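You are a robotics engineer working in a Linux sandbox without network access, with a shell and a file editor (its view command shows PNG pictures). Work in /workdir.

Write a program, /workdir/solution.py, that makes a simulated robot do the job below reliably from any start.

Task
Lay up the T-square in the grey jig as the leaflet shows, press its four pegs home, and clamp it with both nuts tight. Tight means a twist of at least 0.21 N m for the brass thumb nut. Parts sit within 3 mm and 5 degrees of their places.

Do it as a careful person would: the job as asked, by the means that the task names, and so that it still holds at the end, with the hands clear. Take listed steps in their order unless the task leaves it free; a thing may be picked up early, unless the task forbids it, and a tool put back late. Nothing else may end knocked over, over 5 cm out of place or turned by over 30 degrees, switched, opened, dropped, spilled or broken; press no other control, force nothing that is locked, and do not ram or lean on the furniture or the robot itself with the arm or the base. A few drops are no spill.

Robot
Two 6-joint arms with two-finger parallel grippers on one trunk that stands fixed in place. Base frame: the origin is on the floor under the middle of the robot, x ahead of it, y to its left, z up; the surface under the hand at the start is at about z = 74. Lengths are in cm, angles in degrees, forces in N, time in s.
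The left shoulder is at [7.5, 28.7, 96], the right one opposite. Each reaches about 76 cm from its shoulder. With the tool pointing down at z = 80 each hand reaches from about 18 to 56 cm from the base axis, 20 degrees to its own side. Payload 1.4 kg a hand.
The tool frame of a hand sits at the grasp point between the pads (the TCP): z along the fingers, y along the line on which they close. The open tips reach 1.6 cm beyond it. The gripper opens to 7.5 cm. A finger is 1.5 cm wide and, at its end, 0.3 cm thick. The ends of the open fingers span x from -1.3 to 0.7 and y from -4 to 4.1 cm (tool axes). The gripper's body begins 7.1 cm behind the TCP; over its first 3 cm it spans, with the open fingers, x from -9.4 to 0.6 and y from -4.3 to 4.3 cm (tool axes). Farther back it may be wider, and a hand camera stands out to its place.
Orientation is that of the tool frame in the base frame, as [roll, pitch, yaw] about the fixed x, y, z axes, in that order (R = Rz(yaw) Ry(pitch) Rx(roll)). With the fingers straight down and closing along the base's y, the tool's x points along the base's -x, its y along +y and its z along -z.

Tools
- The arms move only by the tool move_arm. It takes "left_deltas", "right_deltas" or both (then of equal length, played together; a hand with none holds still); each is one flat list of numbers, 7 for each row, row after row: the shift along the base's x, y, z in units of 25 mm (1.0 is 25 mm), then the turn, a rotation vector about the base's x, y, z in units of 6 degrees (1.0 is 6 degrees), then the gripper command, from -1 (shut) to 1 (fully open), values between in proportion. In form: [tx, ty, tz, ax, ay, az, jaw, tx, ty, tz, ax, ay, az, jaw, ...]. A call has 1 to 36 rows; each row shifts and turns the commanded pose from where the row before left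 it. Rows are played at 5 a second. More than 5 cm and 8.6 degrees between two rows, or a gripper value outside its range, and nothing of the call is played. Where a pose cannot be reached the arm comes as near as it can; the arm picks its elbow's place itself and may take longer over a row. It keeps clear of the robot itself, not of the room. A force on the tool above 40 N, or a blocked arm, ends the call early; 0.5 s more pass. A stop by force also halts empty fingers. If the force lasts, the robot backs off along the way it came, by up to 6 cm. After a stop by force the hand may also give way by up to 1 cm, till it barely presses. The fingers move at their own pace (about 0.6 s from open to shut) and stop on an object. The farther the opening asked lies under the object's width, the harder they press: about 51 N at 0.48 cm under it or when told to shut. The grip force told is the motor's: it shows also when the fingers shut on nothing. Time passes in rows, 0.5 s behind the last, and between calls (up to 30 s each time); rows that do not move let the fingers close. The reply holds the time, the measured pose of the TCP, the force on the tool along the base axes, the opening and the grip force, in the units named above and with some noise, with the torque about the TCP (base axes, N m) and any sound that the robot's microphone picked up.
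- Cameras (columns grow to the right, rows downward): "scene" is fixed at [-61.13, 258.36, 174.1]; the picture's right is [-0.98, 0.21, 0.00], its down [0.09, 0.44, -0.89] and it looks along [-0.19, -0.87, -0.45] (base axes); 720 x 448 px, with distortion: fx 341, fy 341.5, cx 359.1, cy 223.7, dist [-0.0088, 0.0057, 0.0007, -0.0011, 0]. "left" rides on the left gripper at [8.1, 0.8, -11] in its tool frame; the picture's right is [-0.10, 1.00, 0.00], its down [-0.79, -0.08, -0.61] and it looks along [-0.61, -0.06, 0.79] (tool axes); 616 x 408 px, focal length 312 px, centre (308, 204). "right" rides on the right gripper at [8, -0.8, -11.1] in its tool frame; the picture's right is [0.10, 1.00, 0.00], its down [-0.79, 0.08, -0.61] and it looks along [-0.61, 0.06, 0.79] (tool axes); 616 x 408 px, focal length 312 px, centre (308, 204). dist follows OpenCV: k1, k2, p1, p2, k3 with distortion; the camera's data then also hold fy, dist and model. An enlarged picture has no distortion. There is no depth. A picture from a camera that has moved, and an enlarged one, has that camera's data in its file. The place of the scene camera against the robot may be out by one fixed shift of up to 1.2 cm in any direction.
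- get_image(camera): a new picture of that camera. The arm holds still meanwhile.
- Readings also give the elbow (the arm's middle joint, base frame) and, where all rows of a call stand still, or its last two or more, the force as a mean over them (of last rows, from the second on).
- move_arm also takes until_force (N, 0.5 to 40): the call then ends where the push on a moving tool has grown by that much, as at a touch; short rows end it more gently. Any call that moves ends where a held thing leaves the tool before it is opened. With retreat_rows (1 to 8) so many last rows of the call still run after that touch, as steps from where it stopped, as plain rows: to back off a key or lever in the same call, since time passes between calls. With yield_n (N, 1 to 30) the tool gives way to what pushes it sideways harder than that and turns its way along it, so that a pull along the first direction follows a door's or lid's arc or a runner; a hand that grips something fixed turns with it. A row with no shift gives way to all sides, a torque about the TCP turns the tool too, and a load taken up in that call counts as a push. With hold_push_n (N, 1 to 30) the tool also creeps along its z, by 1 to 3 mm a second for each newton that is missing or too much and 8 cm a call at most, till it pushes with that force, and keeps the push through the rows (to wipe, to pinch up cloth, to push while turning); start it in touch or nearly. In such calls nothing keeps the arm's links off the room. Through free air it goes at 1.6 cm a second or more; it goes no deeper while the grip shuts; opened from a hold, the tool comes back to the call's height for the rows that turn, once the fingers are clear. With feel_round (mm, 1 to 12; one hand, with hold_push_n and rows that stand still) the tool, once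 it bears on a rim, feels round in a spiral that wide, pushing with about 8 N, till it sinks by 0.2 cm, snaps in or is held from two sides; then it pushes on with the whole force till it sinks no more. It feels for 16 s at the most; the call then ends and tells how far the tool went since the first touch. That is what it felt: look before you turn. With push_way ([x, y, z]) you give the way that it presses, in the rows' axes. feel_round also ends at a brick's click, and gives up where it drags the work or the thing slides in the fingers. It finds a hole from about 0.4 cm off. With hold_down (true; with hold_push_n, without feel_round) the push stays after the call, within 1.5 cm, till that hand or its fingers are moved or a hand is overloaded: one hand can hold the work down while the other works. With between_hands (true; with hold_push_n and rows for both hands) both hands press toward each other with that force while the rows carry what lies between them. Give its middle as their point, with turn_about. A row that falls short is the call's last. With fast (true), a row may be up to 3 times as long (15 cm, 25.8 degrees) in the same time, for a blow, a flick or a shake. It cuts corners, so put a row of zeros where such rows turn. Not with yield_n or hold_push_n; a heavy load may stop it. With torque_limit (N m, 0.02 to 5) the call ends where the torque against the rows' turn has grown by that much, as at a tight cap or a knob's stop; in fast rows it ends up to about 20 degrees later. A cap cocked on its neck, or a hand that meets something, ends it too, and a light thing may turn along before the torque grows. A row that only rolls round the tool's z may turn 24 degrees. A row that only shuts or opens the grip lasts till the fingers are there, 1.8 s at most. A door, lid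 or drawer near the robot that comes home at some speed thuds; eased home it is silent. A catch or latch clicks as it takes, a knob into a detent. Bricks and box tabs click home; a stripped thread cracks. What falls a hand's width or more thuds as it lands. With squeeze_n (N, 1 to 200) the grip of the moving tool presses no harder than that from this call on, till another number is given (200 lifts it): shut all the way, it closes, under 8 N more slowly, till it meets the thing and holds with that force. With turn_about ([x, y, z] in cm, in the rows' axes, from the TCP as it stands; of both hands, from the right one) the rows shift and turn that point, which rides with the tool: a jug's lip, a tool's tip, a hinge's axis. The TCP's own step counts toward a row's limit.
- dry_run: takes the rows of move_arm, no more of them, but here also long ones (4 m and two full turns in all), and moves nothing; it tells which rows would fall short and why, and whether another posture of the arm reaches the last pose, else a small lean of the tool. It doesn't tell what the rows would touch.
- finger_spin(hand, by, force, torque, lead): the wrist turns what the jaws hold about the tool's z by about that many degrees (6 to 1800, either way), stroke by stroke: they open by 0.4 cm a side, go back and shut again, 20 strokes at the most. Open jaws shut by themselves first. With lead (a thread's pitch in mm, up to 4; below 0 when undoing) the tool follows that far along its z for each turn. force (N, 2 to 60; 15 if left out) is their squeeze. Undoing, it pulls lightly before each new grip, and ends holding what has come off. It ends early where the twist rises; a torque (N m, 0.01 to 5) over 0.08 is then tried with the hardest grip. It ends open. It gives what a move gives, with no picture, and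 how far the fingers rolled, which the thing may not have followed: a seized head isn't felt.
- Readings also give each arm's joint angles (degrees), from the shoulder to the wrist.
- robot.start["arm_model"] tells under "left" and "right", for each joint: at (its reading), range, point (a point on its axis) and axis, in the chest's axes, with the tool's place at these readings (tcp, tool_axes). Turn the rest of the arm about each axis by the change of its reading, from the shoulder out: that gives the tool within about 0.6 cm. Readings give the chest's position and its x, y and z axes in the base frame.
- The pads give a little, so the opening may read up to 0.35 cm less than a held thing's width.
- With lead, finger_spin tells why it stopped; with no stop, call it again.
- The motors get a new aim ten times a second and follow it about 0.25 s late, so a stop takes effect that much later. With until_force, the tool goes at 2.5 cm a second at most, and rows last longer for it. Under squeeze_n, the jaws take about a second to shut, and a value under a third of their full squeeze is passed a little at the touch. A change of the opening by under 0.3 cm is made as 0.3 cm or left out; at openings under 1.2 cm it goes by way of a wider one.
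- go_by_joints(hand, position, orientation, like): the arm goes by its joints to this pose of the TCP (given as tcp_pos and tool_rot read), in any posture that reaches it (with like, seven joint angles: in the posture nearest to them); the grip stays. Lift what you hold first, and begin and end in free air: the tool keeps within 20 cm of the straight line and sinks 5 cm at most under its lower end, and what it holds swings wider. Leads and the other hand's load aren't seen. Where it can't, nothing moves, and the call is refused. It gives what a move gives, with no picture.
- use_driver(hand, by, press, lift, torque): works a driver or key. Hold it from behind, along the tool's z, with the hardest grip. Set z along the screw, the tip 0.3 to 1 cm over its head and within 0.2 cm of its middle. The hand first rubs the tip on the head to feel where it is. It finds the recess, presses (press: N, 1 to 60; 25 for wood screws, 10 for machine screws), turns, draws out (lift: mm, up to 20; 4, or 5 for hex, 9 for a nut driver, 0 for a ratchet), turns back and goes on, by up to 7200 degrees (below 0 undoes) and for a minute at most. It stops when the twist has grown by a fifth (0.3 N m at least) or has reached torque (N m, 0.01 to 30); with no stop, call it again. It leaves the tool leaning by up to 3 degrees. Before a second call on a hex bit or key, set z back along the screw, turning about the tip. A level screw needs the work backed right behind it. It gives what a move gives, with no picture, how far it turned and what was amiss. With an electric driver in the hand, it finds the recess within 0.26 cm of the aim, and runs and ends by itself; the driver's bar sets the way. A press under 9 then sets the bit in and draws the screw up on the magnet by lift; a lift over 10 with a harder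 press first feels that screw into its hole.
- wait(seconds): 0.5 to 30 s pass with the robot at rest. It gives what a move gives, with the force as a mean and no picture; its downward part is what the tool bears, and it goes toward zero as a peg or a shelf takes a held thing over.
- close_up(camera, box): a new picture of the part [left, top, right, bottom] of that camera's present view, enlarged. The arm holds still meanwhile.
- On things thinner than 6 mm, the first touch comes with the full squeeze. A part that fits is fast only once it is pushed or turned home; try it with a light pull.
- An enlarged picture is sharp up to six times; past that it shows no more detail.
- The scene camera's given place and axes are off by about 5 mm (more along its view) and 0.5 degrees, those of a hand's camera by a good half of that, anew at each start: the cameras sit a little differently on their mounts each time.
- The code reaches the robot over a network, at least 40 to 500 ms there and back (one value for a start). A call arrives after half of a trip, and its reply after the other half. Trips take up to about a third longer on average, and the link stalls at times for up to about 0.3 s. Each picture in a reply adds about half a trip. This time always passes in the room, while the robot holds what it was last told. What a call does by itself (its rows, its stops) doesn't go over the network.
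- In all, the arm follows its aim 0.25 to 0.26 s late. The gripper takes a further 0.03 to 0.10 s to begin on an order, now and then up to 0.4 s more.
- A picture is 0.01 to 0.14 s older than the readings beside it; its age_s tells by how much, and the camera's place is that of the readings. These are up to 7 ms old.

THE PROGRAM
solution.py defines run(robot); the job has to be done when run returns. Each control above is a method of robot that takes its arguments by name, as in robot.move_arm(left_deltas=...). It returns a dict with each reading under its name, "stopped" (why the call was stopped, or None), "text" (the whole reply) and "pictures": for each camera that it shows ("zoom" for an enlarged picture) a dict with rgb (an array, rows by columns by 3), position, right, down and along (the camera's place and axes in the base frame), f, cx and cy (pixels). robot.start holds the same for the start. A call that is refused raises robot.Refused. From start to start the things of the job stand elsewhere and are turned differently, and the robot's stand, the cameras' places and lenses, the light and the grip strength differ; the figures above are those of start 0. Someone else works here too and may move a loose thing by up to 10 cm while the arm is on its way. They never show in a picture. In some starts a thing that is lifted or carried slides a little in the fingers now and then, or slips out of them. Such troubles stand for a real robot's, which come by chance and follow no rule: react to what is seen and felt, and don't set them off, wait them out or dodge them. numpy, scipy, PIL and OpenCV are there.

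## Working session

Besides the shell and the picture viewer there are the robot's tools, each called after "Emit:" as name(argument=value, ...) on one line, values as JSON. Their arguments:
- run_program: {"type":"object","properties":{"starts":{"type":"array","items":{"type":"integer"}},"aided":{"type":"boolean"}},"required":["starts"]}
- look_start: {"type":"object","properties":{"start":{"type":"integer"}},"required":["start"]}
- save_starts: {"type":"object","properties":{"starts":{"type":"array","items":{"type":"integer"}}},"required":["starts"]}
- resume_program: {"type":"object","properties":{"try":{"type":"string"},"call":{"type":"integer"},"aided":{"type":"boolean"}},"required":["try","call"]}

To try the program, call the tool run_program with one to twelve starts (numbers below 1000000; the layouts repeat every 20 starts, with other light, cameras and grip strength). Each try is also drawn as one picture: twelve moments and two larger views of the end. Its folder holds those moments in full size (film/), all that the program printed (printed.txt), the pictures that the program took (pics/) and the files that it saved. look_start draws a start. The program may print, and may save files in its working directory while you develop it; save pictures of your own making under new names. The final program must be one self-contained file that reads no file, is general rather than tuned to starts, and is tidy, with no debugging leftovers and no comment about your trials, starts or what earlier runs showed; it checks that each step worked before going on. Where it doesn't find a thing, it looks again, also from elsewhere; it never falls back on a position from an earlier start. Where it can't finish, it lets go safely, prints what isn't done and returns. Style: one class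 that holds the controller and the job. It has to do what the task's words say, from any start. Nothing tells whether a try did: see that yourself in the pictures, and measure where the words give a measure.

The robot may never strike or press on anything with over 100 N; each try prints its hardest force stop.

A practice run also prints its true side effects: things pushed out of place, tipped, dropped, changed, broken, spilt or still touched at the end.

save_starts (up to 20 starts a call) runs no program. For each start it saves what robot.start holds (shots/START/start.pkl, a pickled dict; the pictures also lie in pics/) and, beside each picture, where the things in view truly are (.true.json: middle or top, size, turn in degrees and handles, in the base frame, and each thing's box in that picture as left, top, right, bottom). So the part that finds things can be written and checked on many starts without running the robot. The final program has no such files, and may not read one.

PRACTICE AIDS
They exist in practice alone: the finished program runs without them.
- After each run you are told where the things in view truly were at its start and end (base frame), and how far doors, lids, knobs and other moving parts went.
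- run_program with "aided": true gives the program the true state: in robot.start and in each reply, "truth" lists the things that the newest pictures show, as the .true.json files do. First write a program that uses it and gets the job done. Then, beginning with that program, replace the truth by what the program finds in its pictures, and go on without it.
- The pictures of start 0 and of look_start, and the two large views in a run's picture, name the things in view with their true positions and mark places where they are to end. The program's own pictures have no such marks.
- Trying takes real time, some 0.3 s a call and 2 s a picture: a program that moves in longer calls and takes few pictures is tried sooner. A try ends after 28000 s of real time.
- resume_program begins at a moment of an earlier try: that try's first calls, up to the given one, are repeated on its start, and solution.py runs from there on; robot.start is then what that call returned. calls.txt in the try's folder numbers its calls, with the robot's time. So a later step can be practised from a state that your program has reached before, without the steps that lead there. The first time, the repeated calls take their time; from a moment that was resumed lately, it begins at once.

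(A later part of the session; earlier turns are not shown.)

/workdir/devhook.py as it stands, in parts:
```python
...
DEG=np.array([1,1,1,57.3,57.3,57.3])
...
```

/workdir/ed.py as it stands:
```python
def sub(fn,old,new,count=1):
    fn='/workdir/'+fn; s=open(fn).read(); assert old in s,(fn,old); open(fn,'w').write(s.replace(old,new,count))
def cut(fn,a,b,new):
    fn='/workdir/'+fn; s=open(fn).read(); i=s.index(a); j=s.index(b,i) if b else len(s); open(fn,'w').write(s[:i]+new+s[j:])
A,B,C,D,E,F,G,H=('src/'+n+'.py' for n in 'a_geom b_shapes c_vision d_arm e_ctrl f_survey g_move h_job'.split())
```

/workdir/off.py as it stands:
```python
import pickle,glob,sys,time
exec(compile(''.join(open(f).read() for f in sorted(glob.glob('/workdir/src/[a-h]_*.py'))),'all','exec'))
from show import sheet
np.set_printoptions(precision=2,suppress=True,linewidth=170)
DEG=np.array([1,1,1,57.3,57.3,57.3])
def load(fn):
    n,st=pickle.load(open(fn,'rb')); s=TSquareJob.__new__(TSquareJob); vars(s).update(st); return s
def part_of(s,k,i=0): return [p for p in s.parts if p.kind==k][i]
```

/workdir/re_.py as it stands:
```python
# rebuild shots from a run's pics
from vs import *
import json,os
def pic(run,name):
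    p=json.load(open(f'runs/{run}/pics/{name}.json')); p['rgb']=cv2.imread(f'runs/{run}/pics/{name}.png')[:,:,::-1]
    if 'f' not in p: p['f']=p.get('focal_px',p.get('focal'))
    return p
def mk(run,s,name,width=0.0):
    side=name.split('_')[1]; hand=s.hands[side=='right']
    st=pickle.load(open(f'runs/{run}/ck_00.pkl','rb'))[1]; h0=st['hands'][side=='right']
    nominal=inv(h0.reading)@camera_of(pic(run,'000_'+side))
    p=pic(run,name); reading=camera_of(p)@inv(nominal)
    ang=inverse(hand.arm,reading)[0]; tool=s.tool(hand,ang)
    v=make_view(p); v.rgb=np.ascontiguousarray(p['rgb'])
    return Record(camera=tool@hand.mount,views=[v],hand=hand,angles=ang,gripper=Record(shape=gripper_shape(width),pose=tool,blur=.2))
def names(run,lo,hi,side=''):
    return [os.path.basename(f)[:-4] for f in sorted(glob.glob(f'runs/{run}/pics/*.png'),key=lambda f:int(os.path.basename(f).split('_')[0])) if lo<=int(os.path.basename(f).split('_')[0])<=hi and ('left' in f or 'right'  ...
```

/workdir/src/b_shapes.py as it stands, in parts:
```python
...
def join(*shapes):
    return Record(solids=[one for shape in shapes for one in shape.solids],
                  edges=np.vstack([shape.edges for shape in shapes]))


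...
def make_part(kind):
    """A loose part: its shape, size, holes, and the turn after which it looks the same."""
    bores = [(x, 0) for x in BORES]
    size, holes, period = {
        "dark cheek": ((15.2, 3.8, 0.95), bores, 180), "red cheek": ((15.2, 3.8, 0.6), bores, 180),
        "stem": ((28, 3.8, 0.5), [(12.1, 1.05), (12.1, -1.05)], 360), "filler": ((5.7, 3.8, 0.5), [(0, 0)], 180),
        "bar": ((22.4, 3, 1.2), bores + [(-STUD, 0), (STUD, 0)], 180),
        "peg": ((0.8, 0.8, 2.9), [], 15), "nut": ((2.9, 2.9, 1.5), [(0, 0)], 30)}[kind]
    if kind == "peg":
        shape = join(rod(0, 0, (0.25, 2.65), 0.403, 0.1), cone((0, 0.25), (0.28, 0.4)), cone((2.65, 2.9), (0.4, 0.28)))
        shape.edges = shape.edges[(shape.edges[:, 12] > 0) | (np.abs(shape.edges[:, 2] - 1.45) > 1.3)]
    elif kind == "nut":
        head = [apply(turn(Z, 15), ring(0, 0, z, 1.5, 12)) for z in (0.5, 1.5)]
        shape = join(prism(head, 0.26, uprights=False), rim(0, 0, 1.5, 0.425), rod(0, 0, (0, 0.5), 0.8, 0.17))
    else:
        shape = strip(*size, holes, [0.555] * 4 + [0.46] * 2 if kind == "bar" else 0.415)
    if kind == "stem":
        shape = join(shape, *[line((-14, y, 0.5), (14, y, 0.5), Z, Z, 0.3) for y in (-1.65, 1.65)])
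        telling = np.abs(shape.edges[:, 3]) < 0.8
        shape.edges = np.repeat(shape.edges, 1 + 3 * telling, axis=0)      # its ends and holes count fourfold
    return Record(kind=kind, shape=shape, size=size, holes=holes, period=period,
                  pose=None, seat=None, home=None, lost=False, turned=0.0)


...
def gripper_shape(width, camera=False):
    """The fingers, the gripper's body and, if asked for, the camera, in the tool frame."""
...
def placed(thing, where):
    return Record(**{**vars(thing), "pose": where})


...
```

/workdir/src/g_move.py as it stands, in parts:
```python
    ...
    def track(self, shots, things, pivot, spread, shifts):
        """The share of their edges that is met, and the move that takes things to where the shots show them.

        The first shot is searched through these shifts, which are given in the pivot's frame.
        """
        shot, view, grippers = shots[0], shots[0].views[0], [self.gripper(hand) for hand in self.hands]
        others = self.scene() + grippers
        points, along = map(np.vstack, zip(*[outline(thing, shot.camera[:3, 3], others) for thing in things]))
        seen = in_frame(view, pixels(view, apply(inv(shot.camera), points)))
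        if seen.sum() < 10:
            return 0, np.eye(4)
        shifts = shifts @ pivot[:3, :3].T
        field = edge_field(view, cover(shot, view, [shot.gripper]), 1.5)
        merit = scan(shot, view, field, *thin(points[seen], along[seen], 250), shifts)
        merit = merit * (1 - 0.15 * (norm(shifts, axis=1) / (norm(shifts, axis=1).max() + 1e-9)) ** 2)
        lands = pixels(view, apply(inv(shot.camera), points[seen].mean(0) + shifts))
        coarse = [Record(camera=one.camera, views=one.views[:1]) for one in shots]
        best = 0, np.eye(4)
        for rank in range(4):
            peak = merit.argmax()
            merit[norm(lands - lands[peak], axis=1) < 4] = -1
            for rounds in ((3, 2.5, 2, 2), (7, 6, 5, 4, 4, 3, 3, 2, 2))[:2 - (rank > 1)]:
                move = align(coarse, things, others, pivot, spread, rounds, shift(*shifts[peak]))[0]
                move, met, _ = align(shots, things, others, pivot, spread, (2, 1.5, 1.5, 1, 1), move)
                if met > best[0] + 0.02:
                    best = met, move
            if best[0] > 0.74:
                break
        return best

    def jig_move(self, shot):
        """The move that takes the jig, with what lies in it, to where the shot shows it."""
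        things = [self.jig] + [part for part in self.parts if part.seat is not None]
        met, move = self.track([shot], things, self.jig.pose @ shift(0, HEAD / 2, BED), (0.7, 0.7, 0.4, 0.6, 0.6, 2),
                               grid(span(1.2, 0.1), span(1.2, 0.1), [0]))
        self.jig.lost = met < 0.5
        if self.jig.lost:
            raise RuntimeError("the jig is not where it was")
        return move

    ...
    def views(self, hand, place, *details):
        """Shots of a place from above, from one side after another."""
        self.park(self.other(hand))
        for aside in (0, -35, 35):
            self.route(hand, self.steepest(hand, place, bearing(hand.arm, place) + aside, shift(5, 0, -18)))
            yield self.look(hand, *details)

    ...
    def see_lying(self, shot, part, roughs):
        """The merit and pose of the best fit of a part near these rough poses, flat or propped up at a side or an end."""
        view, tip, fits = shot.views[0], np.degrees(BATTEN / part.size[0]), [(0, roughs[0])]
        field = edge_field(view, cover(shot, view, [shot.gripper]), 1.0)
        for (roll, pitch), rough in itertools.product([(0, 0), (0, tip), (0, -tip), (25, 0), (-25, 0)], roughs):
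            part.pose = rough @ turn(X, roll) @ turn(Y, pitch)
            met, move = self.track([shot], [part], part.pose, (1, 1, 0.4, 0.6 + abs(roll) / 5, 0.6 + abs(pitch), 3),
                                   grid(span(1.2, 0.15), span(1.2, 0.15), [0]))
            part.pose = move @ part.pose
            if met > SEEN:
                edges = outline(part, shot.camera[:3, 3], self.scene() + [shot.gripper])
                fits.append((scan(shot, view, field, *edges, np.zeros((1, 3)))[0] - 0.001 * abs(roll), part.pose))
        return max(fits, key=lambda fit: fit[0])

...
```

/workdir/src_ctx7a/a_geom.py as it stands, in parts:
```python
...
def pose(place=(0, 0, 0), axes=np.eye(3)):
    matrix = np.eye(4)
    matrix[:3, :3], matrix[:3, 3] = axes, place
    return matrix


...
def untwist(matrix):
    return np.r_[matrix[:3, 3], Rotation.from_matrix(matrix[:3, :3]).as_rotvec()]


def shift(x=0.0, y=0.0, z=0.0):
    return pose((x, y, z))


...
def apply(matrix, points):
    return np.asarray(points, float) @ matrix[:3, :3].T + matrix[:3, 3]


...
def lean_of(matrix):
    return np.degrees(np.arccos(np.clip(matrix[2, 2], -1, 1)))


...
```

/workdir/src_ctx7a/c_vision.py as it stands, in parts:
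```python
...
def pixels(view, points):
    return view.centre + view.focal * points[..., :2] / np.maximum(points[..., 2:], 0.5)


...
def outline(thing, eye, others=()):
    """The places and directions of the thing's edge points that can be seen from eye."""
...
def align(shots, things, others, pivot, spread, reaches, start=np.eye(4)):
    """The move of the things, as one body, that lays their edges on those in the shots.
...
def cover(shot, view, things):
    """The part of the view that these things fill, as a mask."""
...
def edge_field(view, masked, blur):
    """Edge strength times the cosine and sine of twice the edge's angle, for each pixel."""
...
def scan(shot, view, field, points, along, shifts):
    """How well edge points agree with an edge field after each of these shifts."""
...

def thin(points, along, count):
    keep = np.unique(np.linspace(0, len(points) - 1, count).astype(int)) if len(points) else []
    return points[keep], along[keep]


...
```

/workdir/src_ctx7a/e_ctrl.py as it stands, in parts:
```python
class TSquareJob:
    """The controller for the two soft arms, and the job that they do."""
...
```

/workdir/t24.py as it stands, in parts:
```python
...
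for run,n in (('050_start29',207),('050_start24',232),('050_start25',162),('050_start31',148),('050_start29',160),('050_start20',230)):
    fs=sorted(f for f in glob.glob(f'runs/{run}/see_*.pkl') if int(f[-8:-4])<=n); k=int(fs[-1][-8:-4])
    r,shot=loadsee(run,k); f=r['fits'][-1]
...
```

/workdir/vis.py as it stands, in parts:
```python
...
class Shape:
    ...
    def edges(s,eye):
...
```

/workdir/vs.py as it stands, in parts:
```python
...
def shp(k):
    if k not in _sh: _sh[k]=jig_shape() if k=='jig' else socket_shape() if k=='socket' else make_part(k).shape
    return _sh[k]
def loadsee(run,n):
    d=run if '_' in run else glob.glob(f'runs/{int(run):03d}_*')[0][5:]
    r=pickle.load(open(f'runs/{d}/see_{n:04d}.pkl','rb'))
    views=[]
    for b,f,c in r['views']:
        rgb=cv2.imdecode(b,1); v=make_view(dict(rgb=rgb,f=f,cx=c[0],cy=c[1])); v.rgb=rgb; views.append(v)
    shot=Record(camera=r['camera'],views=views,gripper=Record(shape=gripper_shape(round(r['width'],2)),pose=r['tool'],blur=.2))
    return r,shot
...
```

```bash
cd /workdir; for s in 27 30; do awk '/## STEP 3 /,/TEST/' runs/051_start$s/log.txt | sed -n '/rake calls/,$p' | grep -v " jig " | cut -c1-150 | head -24; echo; done; awk '/## STEP 2 /,/## STEP 3/' runs/051_start21/log.txt | grep -v " jig "| cut -c1-170
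```

```text
  rake calls 98-107 26s
  grip stem 0.93 right [-13.     0.     0.05] 34 at [69.06 -8.07 75.74] 57
  grip stem 0.93 right [-13.     0.     0.05] 34 at [69.06 -8.07 75.74] 57
   see [111] r stem 0.91/2 [-0.15  0.14  0.02  0.77  0.56 -0.3 ]
   see [114] r stem 0.80/2 [ 0.17  0.18  0.    0.32 -0.19  0.04]
   see [127] r stem 0.79/2 [-0.04 -0.   -0.01 -0.55 -0.17  0.07]
  pick calls 107-127 38s
   see [132] r stem 0.74/2 [-0.03  0.01  0.01 -0.55 -0.11  0.26]
   see [138] r stem 0.80/4 [ 0.73 -0.01 -0.44 -0.24 -0.03  0.18]
   see [142] r stem 0.83/2 [-0.01 -0.    0.01 -0.29  0.03  0.19]
  line_up calls 127-142 18s 1.590868429898437
   see [147] r stem 0.81/2 [-0.68  0.    0.36  0.6  -0.05 -0.38]
  off_seat stem [0.71 0.06] [ 0.71  0.06  0.07 -0.49 -0.15  0.1 ]
   see [153] r stem 0.87/2 [ 0.76  0.07 -0.03 -0.   -0.    0.19]
  off_seat stem [ 0.76 -0.03] [ 0.76  0.07 -0.03 -0.   -0.    0.19]
   see [158] r stem 0.88/2 [ 0.69  0.07 -0.   -0.   -0.    0.14]
  off_seat stem [ 0.7 -0. ] [ 0.69  0.07 -0.   -0.   -0.    0.14]
   see [163] r stem 0.88/2 [ 0.7   0.06 -0.   -0.   -0.    0.12]
  off_seat stem [ 0.71 -0.  ] [ 0.7   0.06 -0.   -0.   -0.    0.12]
   see [168] r stem 0.86/2 [ 0.76  0.08 -0.01  0.   -0.01  0.25]
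  off_seat stem [ 0.76 -0.01] [ 0.76  0.08 -0.01  0.   -0.01  0.25]
!! MISHAP 168 RuntimeError('the stem is not in its place') ['lay_stem', 'lay']
   search stem [(0.3, [23.4, 9.8, 75.1], -116)]
   search stem [(0.38, [69.4, 10.4, 76.0], -89)]

  rake calls 97-106 24s
  grip stem 0.92 right [-13.     0.     0.05] 38 at [68.16 -6.33 75.84] 64
  grip stem 0.92 right [-13.     0.     0.05] 38 at [68.16 -6.33 75.84] 64
   see [110] r stem 0.90/2 [-0.38  0.08 -0.16  0.79  0.43 -0.45]
   see [113] r stem 0.82/2 [ 0.01  0.03 -0.05  0.17 -0.02 -0.08]
   see [126] r stem 0.82/2 [-0.24  0.01  0.09 -1.33 -0.07 -0.91]
  pick calls 106-126 34s
   see [131] r stem 0.71/6 [-1.01  0.05  0.79 -0.44 -0.15  0.31]
   see [142] r stem 0.74/2 [ 0.07 -0.01 -0.14  0.06  0.56  0.01]
   see [149] r stem 0.80/2 [ 0.05 -0.01 -0.08 -0.    0.28  0.03]
   see [155] r stem 0.78/2 [-0.07  0.01  0.13  0.15 -0.32 -0.02]
   see [162] r stem 0.77/2 [-0.07  0.01  0.09  0.06 -0.16  0.03]
  line_up calls 126-162 43s 1.3578450794024874
   see [167] r stem 0.67/6 [ 0.01  0.    0.02  0.05 -0.41  0.08]
  off_seat stem [0.14 0.12] [ 0.13  0.06  0.13  0.67 -0.31  0.08]
   see [173] r stem 0.75/2 [-0.45  0.05 -0.03 -0.    0.04  0.11]
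  off_seat stem [ 0.46 -0.02] [-0.45  0.05 -0.03 -0.    0.04  0.11]
  IN stem [-0.05 -3.05  3.55] 90.11 [-0.07  8.95  3.55]
  TEST red cheek [52.8  31.65 75.8 ] 0

## STEP 2 lay the dark cheek cpu 17 real 17:22:22 rss 197
  grip dark cheek 0.98 left [-3.5   0.    0.15] 10 at [54.3 23.7 75.8] 0
   see [47] l dark cheek 0.87/2 [ 0.02  0.16 -0.19  0.03  0.13 -0.11]
   see [50] l dark cheek 0.89/2 [-0.04 -0.02  0.    0.09  0.03 -0.15]
   see [54] l dark cheek 0.91/2 [-0.03 -0.02 -0.01  0.03 -0.05  0.24]
  pick calls 43-54 16s
   [stop] 55 stopped in row 6 (left hand): the held thing left the tool; the commanded pose is now the measured one
!! MISHAP 56 RuntimeError('a move ended early: stopped in row 6 (left hand): the held thing left the tool; the commanded pose is now the measured one') ['lay', 'insert', 
   search dark cheek [(0.79, [54.7, 23.8, 75.1], 177)]
   search dark cheek [(0.78, [54.1, 23.8, 76.0], 177)]
   lying 62 dark cheek 0.45 [54.42 23.81 75.43] 177.5 [-0.    0.12]
   search dark cheek [(0.9, [54.4, 23.7, 75.1], 177)]
   search dark cheek [(0.93, [54.0, 24.0, 76.0], 177)]
   lying 65 dark cheek 0.64 [54.32 23.79 75.43] 177.7 [ 0.02 -0.08]
  seek dark cheek [55.88 22.72 84.15] -0.7 -> [54.32 23.79 75.43] 177.7 0.1
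  grip dark cheek 0.98 left [-3.5   0.    0.15] 10 at [54.32 23.79 75.43] -2
   see [69] l dark cheek 0.90/2 [-0.03 -0.26  0.18  0.07  0.02 -0.35]
   see [72] l dark cheek 0.88/2 [-0.04 -0.04 -0.    0.11  0.04 -0.01]
   see [78] l dark cheek 0.90/2 [-0.07 -0.03 -0.   -0.19 -0.05 -0.78]
  pick calls 65-78 22s
   see [83] l dark cheek 0.90/2 [-0.01  0.01 -0.02 -0.37 -0.06 -0.05]
   see [92] l dark cheek 0.91/2 [ 0.   -0.   -0.   -0.05  0.02  0.1 ]
   see [102] l dark cheek 0.90/2 [ 0.    0.    0.   -0.03  0.01  0.08]
  line_up calls 78-102 39s 1.446020487570245
   see [106] l dark cheek 0.91/2 [ 0.02  0.   -0.02 -0.02  0.09  0.02]
  off_seat dark cheek [0.05 1.06] [-0.03  0.02  0.98  0.98  0.65 -0.15]
   see [110] l dark cheek 0.89/2 [-0.01 -0.    0.01  0.02 -0.09  0.02]
  off_seat dark cheek [0.04 0.  ] [-0.02 -0.02 -0.01  0.11 -0.1  -0.08]
   see [116] l dark cheek 0.89/2 [-0.03 -0.02 -0.01  0.   -0.01 -0.08]
  off_seat dark cheek [ 0.04 -0.01] [-0.03 -0.02 -0.01  0.   -0.01 -0.08]
  IN dark cheek [-0.03 11.48  2.6 ] -0.08 
== checkpoint 03 call 116 t 210.0
## STEP 3 lay the stem cpu 23 real 17:24:33 rss 197
```

```bash
cd /workdir; python vs.py 051_start27 132:0,138:0 2 1; mv v/a.png v/b.png; python vs.py 051_start30 131:0,173:0 2 1; python - <<'P'
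import cv2,numpy as np
cv2.imwrite('/workdir/v/a.png',np.vstack([cv2.imread('/workdir/v/b.png'),cv2.imread('/workdir/v/a.png')]))
P
```

```text
(no output)
```

View /workdir/v/a.png

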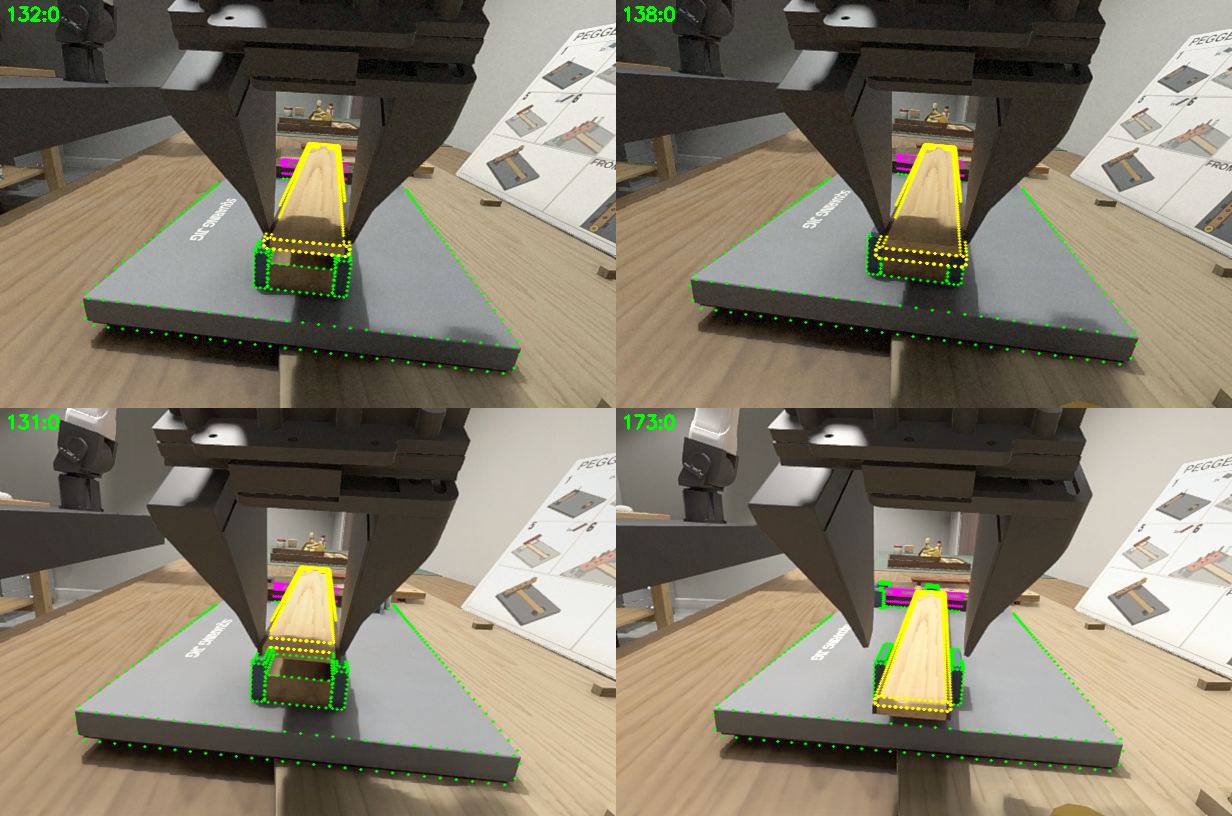

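```bash
cd /workdir; cat > t30.py <<'P'
from re_ import *
import os
for d in sorted(glob.glob('runs/051_*')+glob.glob('runs/050_*')+glob.glob('runs/048_*')):
    run=d[5:]
    for fn in sorted(glob.glob(d+'/see_*.pkl')):
        r=pickle.load(open(fn,'rb'))
        for f in r['fits']:
            if tuple(f['spread'])!=(0.3,0.06,0.3,0.5,2,0.5) or len(f['shots'])>1 or f['move'] is None: continue
            j=untwist(inv(f['pivot'])@f['move']@f['pivot'])
            if norm(j[:3])<0.35: continue
            n=f['shots'][0]; _,shot=loadsee(run,n)
            scene=[Record(kind=k,shape=shp(k),pose=p) for k,p in f['scene']]; part=scene[f['things'][0]]
            others=scene+[Record(shape=gripper_shape(round(w,2)),pose=p,blur=.2) for w,p in f['grippers']]
            out=[]
            for st in (np.eye(4),f['move']):
                mv,met,_=align([shot],[part],others,f['pivot'],f['spread'],(3,2.5,2,2,1.5,1.5,1,1),st)
                v=shot.views[0]; field=edge_field(v,cover(shot,v,[shot.gripper]),1.0)
                ag=scan(shot,v,field,*outline(placed(part,mv@part.pose),shot.camera[:3,3],[o for o in others if o is not part]),np.zeros((1,3)))[0]
                out.append(f'{met:.2f} {ag:.2f} {untwist(inv(f["pivot"])@mv@f["pivot"])[[0,2]]}')
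            print(run,n,part.kind,'stay',out[0],'jump',out[1])
P
python t30.py | cut -c1-140
```

```text
048_start23 163 stem stay 0.75 0.45 [ 0.03 -0.07] jump 0.88 0.49 [ 0.81 -0.62]
050_start22 275 stem stay 0.66 0.38 [ 0.03 -0.03] jump 0.61 0.46 [ 0.48 -0.48]
050_start22 281 stem stay 0.65 0.39 [0.03 0.06] jump 0.68 0.43 [-0.52  0.55]
050_start22 292 stem stay 0.66 0.37 [-0.05  0.08] jump 0.61 0.40 [ 0.51 -0.72]
050_start22 298 stem stay 0.63 0.47 [ 0.02 -0.07] jump 0.75 0.61 [-1.54  1.63]
050_start22 303 stem stay 0.35 0.43 [ 0.09 -0.15] jump 0.70 0.57 [-0.84  0.41]
050_start22 311 stem stay 0.74 0.51 [ 0.06 -0.1 ] jump 0.82 0.57 [-0.09  0.98]
050_start22 348 stem stay 0.75 0.53 [-0.64  0.96] jump 0.76 0.54 [-0.23  0.35]
050_start22 354 stem stay 0.77 0.55 [-0.58  0.9 ] jump 0.74 0.49 [ 0.67 -0.3 ]
050_start22 362 stem stay 0.66 0.36 [ 0.   -0.01] jump 0.68 0.54 [-1.01  0.83]
050_start22 370 stem stay 0.78 0.54 [-0.05  0.06] jump 0.70 0.51 [-0.21  0.32]
050_start22 385 stem stay 0.24 0.20 [ 0.05 -0.06] jump 0.66 0.55 [-0.03 -0.72]
050_start22 385 stem stay 0.24 0.20 [ 0.05 -0.06] jump 0.88 0.61 [ 0.29 -0.37]
050_start22 410 stem stay 0.74 0.55 [-0.19  0.31] jump 0.74 0.50 [-1.15  0.95]
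050_start22 422 stem stay 0.39 0.42 [ 0.3  -0.39] jump 0.63 0.48 [-0.23  0.16]
050_start27 189 stem stay 0.77 0.51 [-0.35  0.18] jump 0.77 0.51 [-0.35  0.18]
050_start29 326 stem stay 0.41 0.22 [-0.24  0.32] jump 0.72 0.42 [ 0.97 -0.86]
050_start29 333 stem stay 0.74 0.44 [-0.05  0.09] jump 0.73 0.43 [-0.38  0.35]
050_start29 342 stem stay 0.72 0.43 [-0.02  0.05] jump 0.74 0.44 [ 0.3  -0.21]
050_start29 349 stem stay 0.74 0.47 [-0.06  0.12] jump 0.79 0.48 [-0.57  0.55]
050_start29 356 stem stay 0.76 0.50 [-0.21  0.2 ] jump 0.88 0.57 [-0.53  0.52]
050_start31 195 stem stay 0.88 0.46 [-0.  0.] jump 0.78 0.39 [ 0.4  -0.24]
050_start31 202 stem stay 0.75 0.36 [-0.04  0.01] jump 0.78 0.43 [ 0.39 -0.24]
051_start22 140 stem stay 0.86 0.46 [-0.   -0.01] jump 0.76 0.39 [ 0.72 -0.42]
051_start22 145 stem stay 0.77 0.42 [0. 0.] jump 0.68 0.47 [-0.82  0.58]
051_start26 160 stem stay 0.90 0.53 [-0.01  0.  ] jump 0.82 0.50 [ 0.74 -0.46]
051_start27 138 stem stay 0.89 0.48 [ 0.06 -0.09] jump 0.80 0.42 [ 0.74 -0.45]
051_start27 147 stem stay 0.81 0.50 [ 0.01 -0.01] jump 0.84 0.54 [-0.68  0.36]
051_start28 126 stem stay 0.64 0.45 [ 0.2  -0.14] jump 0.75 0.52 [-0.35  0.12]
051_start28 142 stem stay 0.87 0.47 [ 0.05 -0.1 ] jump 0.73 0.46 [-0.83  0.52]
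051_start28 149 stem stay 0.71 0.47 [-0.06  0.07] jump 0.86 0.48 [ 0.85 -0.61]
051_start29 120 stem stay 0.52 0.28 [-0.45  0.67] jump 0.60 0.36 [-0.35  0.51]
051_start29 126 stem stay 0.60 0.33 [-0.14  0.25] jump 0.62 0.42 [-0.19  0.35]
051_start29 137 stem stay 0.63 0.43 [ 0.01 -0.03] jump 0.88 0.50 [ 0.43 -0.81]
051_start29 148 stem stay 0.88 0.54 [ 0.07 -0.11] jump 0.70 0.50 [-0.92  0.71]
051_start30 131 stem stay 0.89 0.43 [ 0.01 -0.04] jump 0.71 0.45 [-1.01  0.79]
```

```bash
cd /workdir; cat > e4.py <<'P'
from ed import *
cut(G,"        lands = pixels(view, apply(inv(shot.camera), points[seen].mean(0) + shifts))","    def jig_move(self, shot):",'''        lands = pixels(view, apply(inv(shot.camera), thin(points[seen], along[seen], 9)[0] + shifts[:, None]))
        coarse = [Record(camera=one.camera, views=one.views[:1]) for one in shots]
        best = 0, np.eye(4)
        for rank in range(5):
            peak = merit.argmax() if rank else norm(shifts, axis=1).argmin()
            merit[norm(lands - lands[peak], axis=2).max(1) < (4 if rank else 2)] = -1
            for rounds in ((3, 2.5, 2, 2), (7, 6, 5, 4, 4, 3, 3, 2, 2))[:1 + (rank in (1, 2))]:
                move = align(coarse, things, others, pivot, spread, rounds, shift(*shifts[peak]))[0]
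                move, met, _ = align(shots, things, others, pivot, spread, (2, 1.5, 1.5, 1, 1), move)
                if met > best[0] + 0.01:
                    best = met, move
            if rank and best[0] > 0.84:
                break
        return best

''')
P
python e4.py; cat > t31.py <<'P'
from re_ import *
import sys
# re-run recorded fits with the present track
def refit(run,n,f):
    s=TSquareJob.__new__(TSquareJob); shots=[]
    for k in f['shots']:
        r,shot=loadsee(run,k); shots.append(shot)
    if len(shots)==1: shots[0].camera=f['camera']
    scene=[Record(kind=k,shape=shp(k),pose=p) for k,p in f['scene']]
    s.scene=lambda:list(scene); s.hands=[Record(shape=gripper_shape(round(w,2)),pose=p,blur=.2) for w,p in f['grippers']]; s.gripper=lambda h:h
    return s.track(shots,[scene[i] for i in f['things']],f['pivot'],f['spread'],f['shifts'].astype(float))
if __name__=='__main__':
  for run in sys.argv[1:]:
    cnt=0;t0=time.time()
    for fn in sorted(glob.glob(f'runs/{run}/see_*.pkl')):
        r=pickle.load(open(fn,'rb'))
        for f in r['fits']:
            if f['spread'][0]==1 or f['move'] is None or len(f['shots'])>1: continue
            met,mv=refit(run,0,f); cnt+=1
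            a,b=(untwist(inv(f['pivot'])@m@f['pivot'])*DEG for m in (f['move'],mv))
            if norm(a[:3]-b[:3])>0.12: print(run,f['shots'],f['scene'][f['things'][0]][0],round(f['met'],2),a[:3],'->',round(met,2),b[:3])
    print(run,cnt,round(time.time()-t0))
P
python t31.py 051_start22 051_start26 051_start27 051_start28 051_start29 051_start30 048_start23 > o1.txt & python t31.py 048_start21 > o2.txt; wait; cat o1.txt o2.txt | cut -c1-130
```

```text
051_start22 [155] stem 0.64 [-0.04  0.    0.06] -> 0.79 [ 0.03 -0.   -0.06]
051_start22 35 11
051_start26 [160] stem 0.81 [ 0.74 -0.   -0.46] -> 0.75 [-0.06  0.    0.1 ]
051_start26 35 10
051_start27 [132] stem 0.74 [-0.03  0.01  0.01] -> 0.81 [ 0.7   0.01 -0.43]
051_start27 [147] stem 0.81 [-0.68  0.    0.36] -> 0.81 [ 0.01 -0.   -0.01]
051_start27 39 11
051_start28 [142] stem 0.73 [-0.8   0.03  0.51] -> 0.71 [-0.05  0.01  0.06]
051_start28 [149] stem 0.77 [ 0.84 -0.03 -0.58] -> 0.71 [-0.55  0.01  0.33]
051_start28 35 10
051_start29 [120] stem 0.6 [-0.25 -0.03  0.34] -> 0.59 [ 0.52  0.04 -0.16]
051_start29 [126] stem 0.62 [-0.19 -0.04  0.34] -> 0.62 [-0.07 -0.02  0.13]
051_start29 [131] stem 0.65 [-0.02  0.    0.03] -> 0.65 [ 0.04  0.01 -0.08]
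051_start29 33 10
051_start30 [131] stem 0.71 [-1.01  0.05  0.79] -> 0.83 [ 0.    0.01 -0.04]
051_start30 [142] stem 0.74 [ 0.07 -0.01 -0.14] -> 0.79 [ 0.99 -0.04 -0.8 ]
051_start30 [149] stem 0.8 [ 0.05 -0.01 -0.08] -> 0.88 [ 0.93 -0.03 -0.69]
051_start30 35 10
048_start23 [148] stem 0.84 [-0.85  0.3   0.5 ] -> 0.72 [-0.04  0.32  0.48]
048_start23 [151] stem 0.87 [ 0.52 -0.01  0.01] -> 0.85 [-0.56 -0.01  0.  ]
048_start23 [158] stem 0.88 [-0.22  0.    0.1 ] -> 0.82 [ 0.54 -0.01 -0.41]
048_start23 82 26
048_start21 [143] stem 0.89 [-0. -0.  0.] -> 0.76 [-0.08  0.01  0.12]
048_start21 [151] stem 0.89 [ 0.  0. -0.] -> 0.76 [-1.    0.02  0.79]
048_start21 [577] jig 0.84 [-0.15 -0.13 -0.05] -> 0.83 [-0.04 -0.12 -0.18]
048_start21 187 72
```

```bash
cd /workdir; cat > t32.py <<'P'
from t31 import *
import vs
def variants(run,n):
    r,shot=loadsee(run,n); f=[f for f in r['fits'] if f['spread'][1]==0.06][-1]
    for rep in (4,1):
        sh=make_part('stem').shape
        if rep==1: sh.edges=np.unique(sh.edges,axis=0)
        scene=[Record(kind=k,shape=shp(k),pose=p) for k,p in f['scene']]; part=scene[f['things'][0]]; part.shape=sh
        others=scene+[Record(shape=gripper_shape(round(w,2)),pose=p,blur=.2) for w,p in f['grippers']]
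        co=Record(camera=shot.camera,views=shot.views[:1]); out=[]
        for d in (0,0.9,-0.9):
          st=shift(*d*part.pose[:3,0])
          for coarse in (0,1):
            mv=align([co if coarse else shot],[part],others,f['pivot'],f['spread'],(3,2.5,2,2),st)[0]
            mv,met,_=align([shot],[part],others,f['pivot'],f['spread'],(2,1.5,1.5,1,1),mv)
            j=untwist(inv(part.pose)@mv@part.pose@shift(-13))*DEG; out.append(f'{met:.2f}({j[0]+13:+.1f},{j[2]:+.2f})')
        print(run,n,rep,len(shot.views),' '.join(out))
for run,n in (('051_start27',132),('051_start27',138),('051_start26',160),('051_start28',142),('051_start29',120),('048_start21',143),('048_start21',151),('048_start23',158),('048_start23',163),('051_start30',131)): variants(run,n)
P
python t32.py; python vs.py 048_start21 151:12 2 1
```

```text
051_start27 132 4 3 0.89(-0.1,+0.05) 0.75(+0.0,+0.01) 0.71(+1.0,+0.01) 0.80(+0.7,+0.11) 0.81(-0.8,-0.02) 0.81(-0.8,-0.02)
051_start27 132 1 3 0.91(-0.1,+0.05) 0.91(-0.1,+0.05) 0.81(+0.9,+0.03) 0.84(+0.8,+0.10) 0.84(-0.8,-0.00) 0.84(-0.8,-0.01)
051_start27 138 4 3 0.88(-0.1,+0.04) 0.71(-0.0,-0.00) 0.74(+1.0,+0.00) 0.75(+0.8,+0.09) 0.80(-0.9,-0.02) 0.74(-0.8,-0.03)
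051_start27 138 1 3 0.91(-0.1,+0.05) 0.91(-0.1,+0.05) 0.82(+0.9,+0.01) 0.85(+0.7,+0.09) 0.83(-0.9,-0.01) 0.83(-0.9,-0.01)
051_start26 160 4 3 0.90(+0.0,+0.00) 0.70(+0.2,-0.07) 0.79(+1.0,+0.06) 0.71(+1.3,-0.05) 0.82(-0.9,-0.08) 0.68(-0.8,-0.12)
051_start26 160 1 3 0.92(+0.0,-0.00) 0.92(+0.0,-0.00) 0.84(+0.9,+0.04) 0.84(+1.1,+0.01) 0.84(-0.9,-0.07) 0.84(-0.9,-0.07)
051_start28 142 4 3 0.87(-0.1,+0.05) 0.71(+0.1,-0.03) 0.73(+1.0,+0.01) 0.73(+1.0,+0.01) 0.78(-0.9,-0.01) 0.59(-0.7,-0.12)
051_start28 142 1 3 0.88(-0.1,+0.05) 0.87(-0.1,+0.05) 0.80(+1.0,+0.01) 0.79(+0.9,+0.02) 0.82(-0.9,-0.00) 0.82(-0.9,-0.00)
051_start29 120 4 3 0.56(+0.7,-0.31) 0.57(+0.6,-0.24) 0.50(+1.7,-0.28) 0.51(+1.6,-0.24) 0.58(-0.3,-0.24) 0.56(-0.1,-0.36)
051_start29 120 1 3 0.49(+0.8,-0.32) 0.51(+0.7,-0.29) 0.48(+1.7,-0.26) 0.49(+1.6,-0.26) 0.54(-0.3,-0.23) 0.49(-0.1,-0.37)
048_start21 143 4 3 0.89(+0.0,+0.00) 0.76(+0.1,-0.05) 0.69(+0.8,+0.05) 0.74(+1.3,-0.01) 0.77(-0.9,-0.06) 0.64(-0.8,-0.13)
048_start21 143 1 3 0.89(+0.0,+0.00) 0.89(+0.0,+0.00) 0.80(+0.9,-0.01) 0.80(+1.1,+0.02) 0.81(-1.0,-0.05) 0.81(-0.7,-0.04)
048_start21 151 4 3 0.88(+0.0,+0.00) 0.73(+0.2,-0.07) 0.75(+1.2,-0.03) 0.75(+1.4,-0.02) 0.78(-0.7,-0.04) 0.62(-0.7,-0.16)
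048_start21 151 1 3 0.89(+0.0,+0.00) 0.89(+0.0,+0.00) 0.81(+1.2,-0.02) 0.81(+1.3,-0.01) 0.83(-0.7,-0.04) 0.80(-0.9,-0.04)
048_start23 158 4 1 0.76(+0.2,+0.05) 0.76(+0.2,+0.05) 0.77(+0.2,+0.07) 0.77(+0.2,+0.07) 0.82(-0.7,-0.01) 0.82(-0.7,-0.01)
048_start23 158 1 1 0.87(+0.2,+0.04) 0.87(+0.2,+0.04) 0.87(+0.2,+0.05) 0.87(+0.2,+0.05) 0.89(-0.7,-0.01) 0.89(-0.7,-0.01)
048_start23 163 4 3 0.75(-0.1,+0.04) 0.75(-0.0,+0.03) 0.70(+0.4,+0.06) 0.68(+1.0,+0.10) 0.88(-1.0,-0.01) 0.87(-1.0,-0.01)
048_start23 163 1 3 0.84(-0.1,+0.02) 0.84(-0.0,+0.02) 0.82(+0.4,+0.01) 0.77(+1.0,+0.05) 0.91(-1.0,-0.01) 0.91(-1.0,-0.01)
051_start30 131 4 3 0.88(-0.0,+0.03) 0.83(-0.0,+0.02) 0.71(+1.3,-0.02) 0.76(+1.0,+0.08) 0.78(-1.0,-0.03) 0.55(-0.7,-0.16)
051_start30 131 1 3 0.90(-0.0,+0.03) 0.90(-0.0,+0.03) 0.79(+1.2,+0.00) 0.82(+1.0,+0.06) 0.81(-1.0,-0.03) 0.81(-1.0,-0.03)
```

View /workdir/v/a.png

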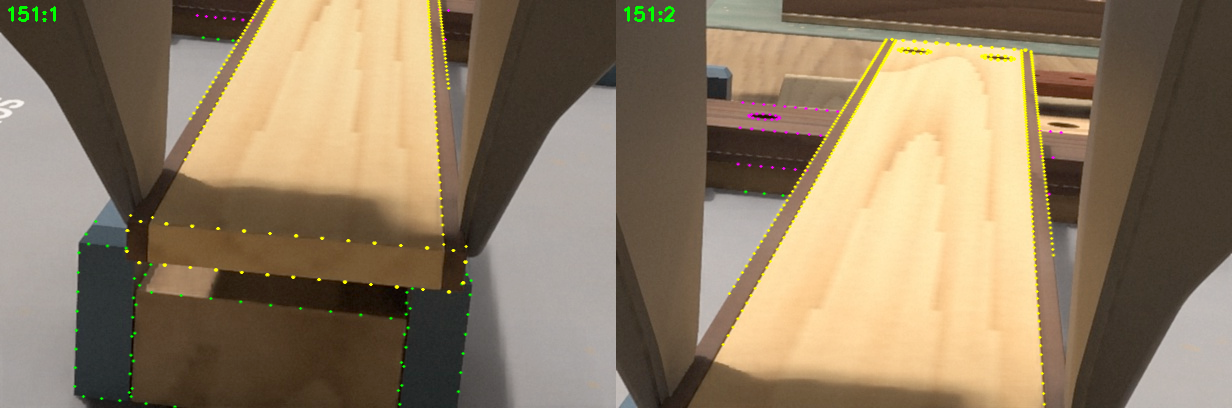

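```bash
cd /workdir; cat > e5.py <<'P'
from ed import *
sub(B,"""        telling = np.abs(shape.edges[:, 3]) < 0.8
        shape.edges = np.repeat(shape.edges, 1 + 3 * telling, axis=0)      # its ends and holes count fourfold
""","")
sub(G,"if rank and best[0] > 0.84:","if rank and best[0] > 0.86:")
sub(C,"def thin(points, along, count):",'''def agreement(shot, field, thing, others):
    """How well a thing's long edges and, as much, its ends and holes agree with the shot's edge field."""
    points, along = outline(thing, shot.camera[:3, 3], others)
    long = np.abs(along @ thing.pose[:3, 0]) > 0.8
    return sum(scan(shot, shot.views[0], field, points[some], along[some], np.zeros((1, 3)))[0] / 2
               for some in (long, ~long) if some.any())


def thin(points, along, count):''')
sub(G,"""                edges = outline(part, shot.camera[:3, 3], self.scene() + [shot.gripper])
                fits.append((scan(shot, view, field, *edges, np.zeros((1, 3)))[0] - 0.001 * abs(roll), part.pose))
""","""                fits.append((agreement(shot, field, part, self.scene() + [shot.gripper]) - 0.003 * lean_of(part.pose), part.pose))
""")
P
python e5.py; python t31.py 051_start22 051_start26 051_start27 051_start28 051_start29 051_start30 048_start23 > o1.txt & python t31.py 048_start21 > o2.txt; wait; cat o1.txt o2.txt | cut -c1-130; awk '/## STEP 3 /,/TEST/' runs/051_start29/log.txt | sed -n '/rake calls/,$p' | grep -v " jig " | cut -c1-150 | head -24;  python vs.py 051_start29 120:0,126:0,126:1,137:1 2 1
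```

```text
051_start22 [140] stem 0.76 [ 0.72 -0.01 -0.41] -> 0.87 [ 0.   -0.   -0.01]
051_start22 [145] stem 0.69 [-0.82  0.02  0.59] -> 0.81 [ 0.02  0.   -0.03]
051_start22 [155] stem 0.64 [-0.04  0.    0.06] -> 0.88 [ 0.04 -0.01 -0.07]
051_start22 35 10
051_start26 [142] stem 0.75 [-0.08  0.01  0.14] -> 0.91 [-0. -0.  0.]
051_start26 [160] stem 0.81 [ 0.74 -0.   -0.46] -> 0.92 [-0.01 -0.    0.01]
051_start26 35 8
051_start27 [138] stem 0.8 [ 0.73 -0.01 -0.44] -> 0.91 [ 0.06 -0.01 -0.1 ]
051_start27 39 10
051_start28 [142] stem 0.73 [-0.8   0.03  0.51] -> 0.88 [ 0.05 -0.   -0.1 ]
051_start28 35 9
051_start29 [120] stem 0.6 [-0.25 -0.03  0.34] -> 0.67 [ 0.68  0.02 -0.47]
051_start29 [126] stem 0.62 [-0.19 -0.04  0.34] -> 0.87 [ 0.23  0.04 -0.41]
051_start29 [131] stem 0.65 [-0.02  0.    0.03] -> 0.69 [ 0.28  0.07 -0.53]
051_start29 [143] stem 0.74 [-0.06  0.01  0.1 ] -> 0.9 [ 0.01  0.   -0.01]
051_start29 [148] stem 0.7 [-0.9   0.01  0.68] -> 0.89 [ 0.07 -0.   -0.11]
051_start29 33 9
051_start30 [131] stem 0.71 [-1.01  0.05  0.79] -> 0.9 [ 0.01  0.01 -0.05]
051_start30 [142] stem 0.74 [ 0.07 -0.01 -0.14] -> 0.9 [ 1.   -0.04 -0.83]
051_start30 [149] stem 0.8 [ 0.05 -0.01 -0.08] -> 0.9 [ 0.92 -0.03 -0.68]
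051_start30 [155] stem 0.78 [-0.07  0.01  0.13] -> 0.9 [ 0.88 -0.02 -0.61]
051_start30 [162] stem 0.77 [-0.07  0.01  0.09] -> 0.9 [ 0.95 -0.03 -0.74]
051_start30 [167] stem 0.67 [0.01 0.   0.02] -> 0.9 [ 1.02 -0.04 -0.82]
051_start30 35 9
048_start23 82 25
048_start21 [577] jig 0.84 [-0.15 -0.13 -0.05] -> 0.83 [-0.04 -0.12 -0.18]
048_start21 187 74
  rake calls 86-95 28s
  grip stem 0.93 right [-13.     0.     0.05] 34 at [68.43 -7.17 75.73] 59
  grip stem 0.93 right [-13.     0.     0.05] 34 at [68.43 -7.17 75.73] 59
   see [99] r stem 0.88/2 [-0.48  0.06  0.02  0.98  0.74 -0.73]
   see [102] r stem 0.79/2 [ 0.05  0.11 -0.06  0.07 -0.09  0.13]
   see [115] r stem 0.77/2 [-0.2  -0.    0.06 -0.53 -0.16 -0.13]
  pick calls 95-115 41s
   see [120] r stem 0.60/6 [-0.25 -0.03  0.34 -0.87  0.27 -0.05]
   see [126] r stem 0.62/6 [-0.19 -0.04  0.34 -0.14  0.31  0.17]
   see [131] r stem 0.65/6 [-0.02  0.    0.03  0.1   0.61  0.12]
   see [137] r stem 0.85/2 [ 0.43  0.08 -0.8   0.38  2.06  0.27]
   see [143] r stem 0.74/2 [-0.06  0.01  0.1   0.11 -0.31 -0.04]
  line_up calls 115-143 41s 1.5401160536108773
   see [148] r stem 0.70/6 [-0.9   0.01  0.68  0.18 -0.36 -0.07]
  off_seat stem [1.11 0.08] [ 1.11  0.08  0.1  -0.33 -0.45  0.11]
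   see [154] r stem 0.89/2 [-0.01  0.07 -0.03  0.    0.    0.26]
  off_seat stem [ 0.07 -0.03] [-0.01  0.07 -0.03  0.    0.    0.26]
  IN stem [-0.07 -2.61  3.55] 90.26 [-0.13  9.39  3.55]
  TEST red cheek [54.3  30.15 75.8 ] 0
```

View /workdir/v/a.png

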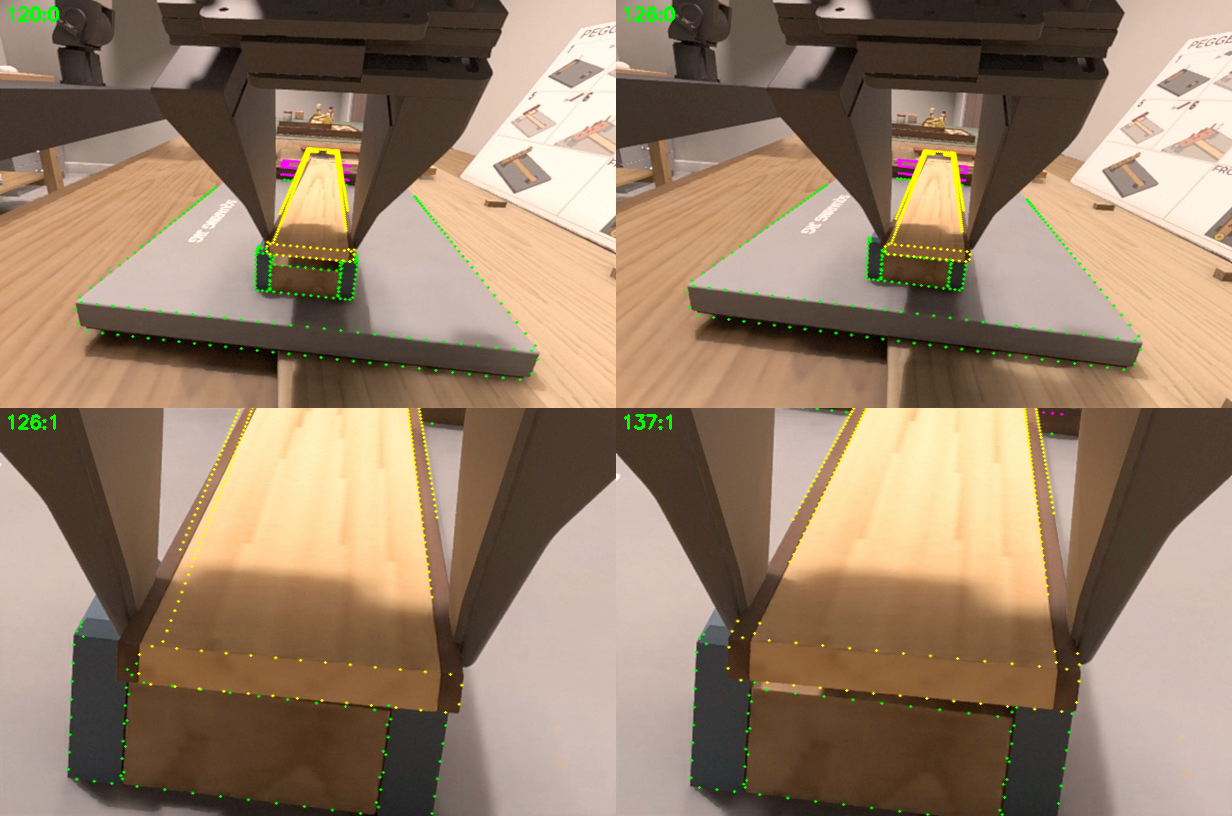

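```bash
cd /workdir; python - <<'P'
from re_ import *
import collections
D=collections.defaultdict(list)
for d in sorted(glob.glob('runs/050_*')+glob.glob('runs/04[0-9]_*')):
    for fn in glob.glob(d+'/see_*.pkl'):
        r=pickle.load(open(fn,'rb'))
        for f in r['fits']:
            if 'spread' not in f: continue
            sp=tuple(f['spread']); k=f['scene'][f['things'][0]][0]
            t='held' if sp[1]==0.06 else 'height' if sp[0]==.03 else 'laid' if sp[2]==.02 else 'loose' if sp[0]==.7 else 'seek'
            if f['met']>0: D[k,t].append(f['met'])
for k in sorted(D): print(k,len(D[k]),np.percentile(D[k],[0,2,10,50,90]))
P
```

```text
('bar', 'held') 6 [0.86 0.86 0.87 0.91 0.91]
('bar', 'laid') 1 [0.89 0.89 0.89 0.89 0.89]
('bar', 'loose') 2 [0.76 0.76 0.77 0.82 0.87]
('dark cheek', 'held') 96 [0.81 0.82 0.86 0.89 0.91]
('dark cheek', 'laid') 16 [0.86 0.86 0.86 0.89 0.9 ]
('dark cheek', 'loose') 32 [0.79 0.8  0.83 0.89 0.9 ]
('filler', 'held') 135 [0.68 0.69 0.74 0.79 0.82]
('filler', 'laid') 25 [0.76 0.76 0.82 0.88 0.89]
('filler', 'loose') 46 [0.67 0.68 0.71 0.75 0.78]
('jig', 'loose') 528 [0.6  0.62 0.68 0.77 0.83]
('nut', 'height') 2 [0.83 0.83 0.83 0.86 0.89]
('nut', 'held') 9 [0.69 0.71 0.75 0.79 0.84]
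('nut', 'laid') 2 [0.78 0.78 0.79 0.81 0.84]
('nut', 'loose') 32 [0.72 0.73 0.79 0.85 0.88]
('peg', 'height') 4 [0.67 0.67 0.67 0.7  0.72]
('peg', 'held') 30 [0.73 0.74 0.79 0.82 0.84]
('peg', 'loose') 8 [0.69 0.69 0.69 0.75 0.81]
('red cheek', 'held') 54 [0.82 0.85 0.87 0.91 0.92]
('red cheek', 'laid') 11 [0.88 0.88 0.9  0.92 0.93]
('red cheek', 'loose') 22 [0.83 0.84 0.87 0.9  0.92]
('stem', 'held') 97 [0.49 0.68 0.75 0.87 0.92]
('stem', 'laid') 42 [0.82 0.82 0.85 0.9  0.92]
('stem', 'loose') 50 [0.35 0.52 0.71 0.89 0.93]
('stem', 'seek') 1393 [0.23 0.41 0.57 0.68 0.83]
```

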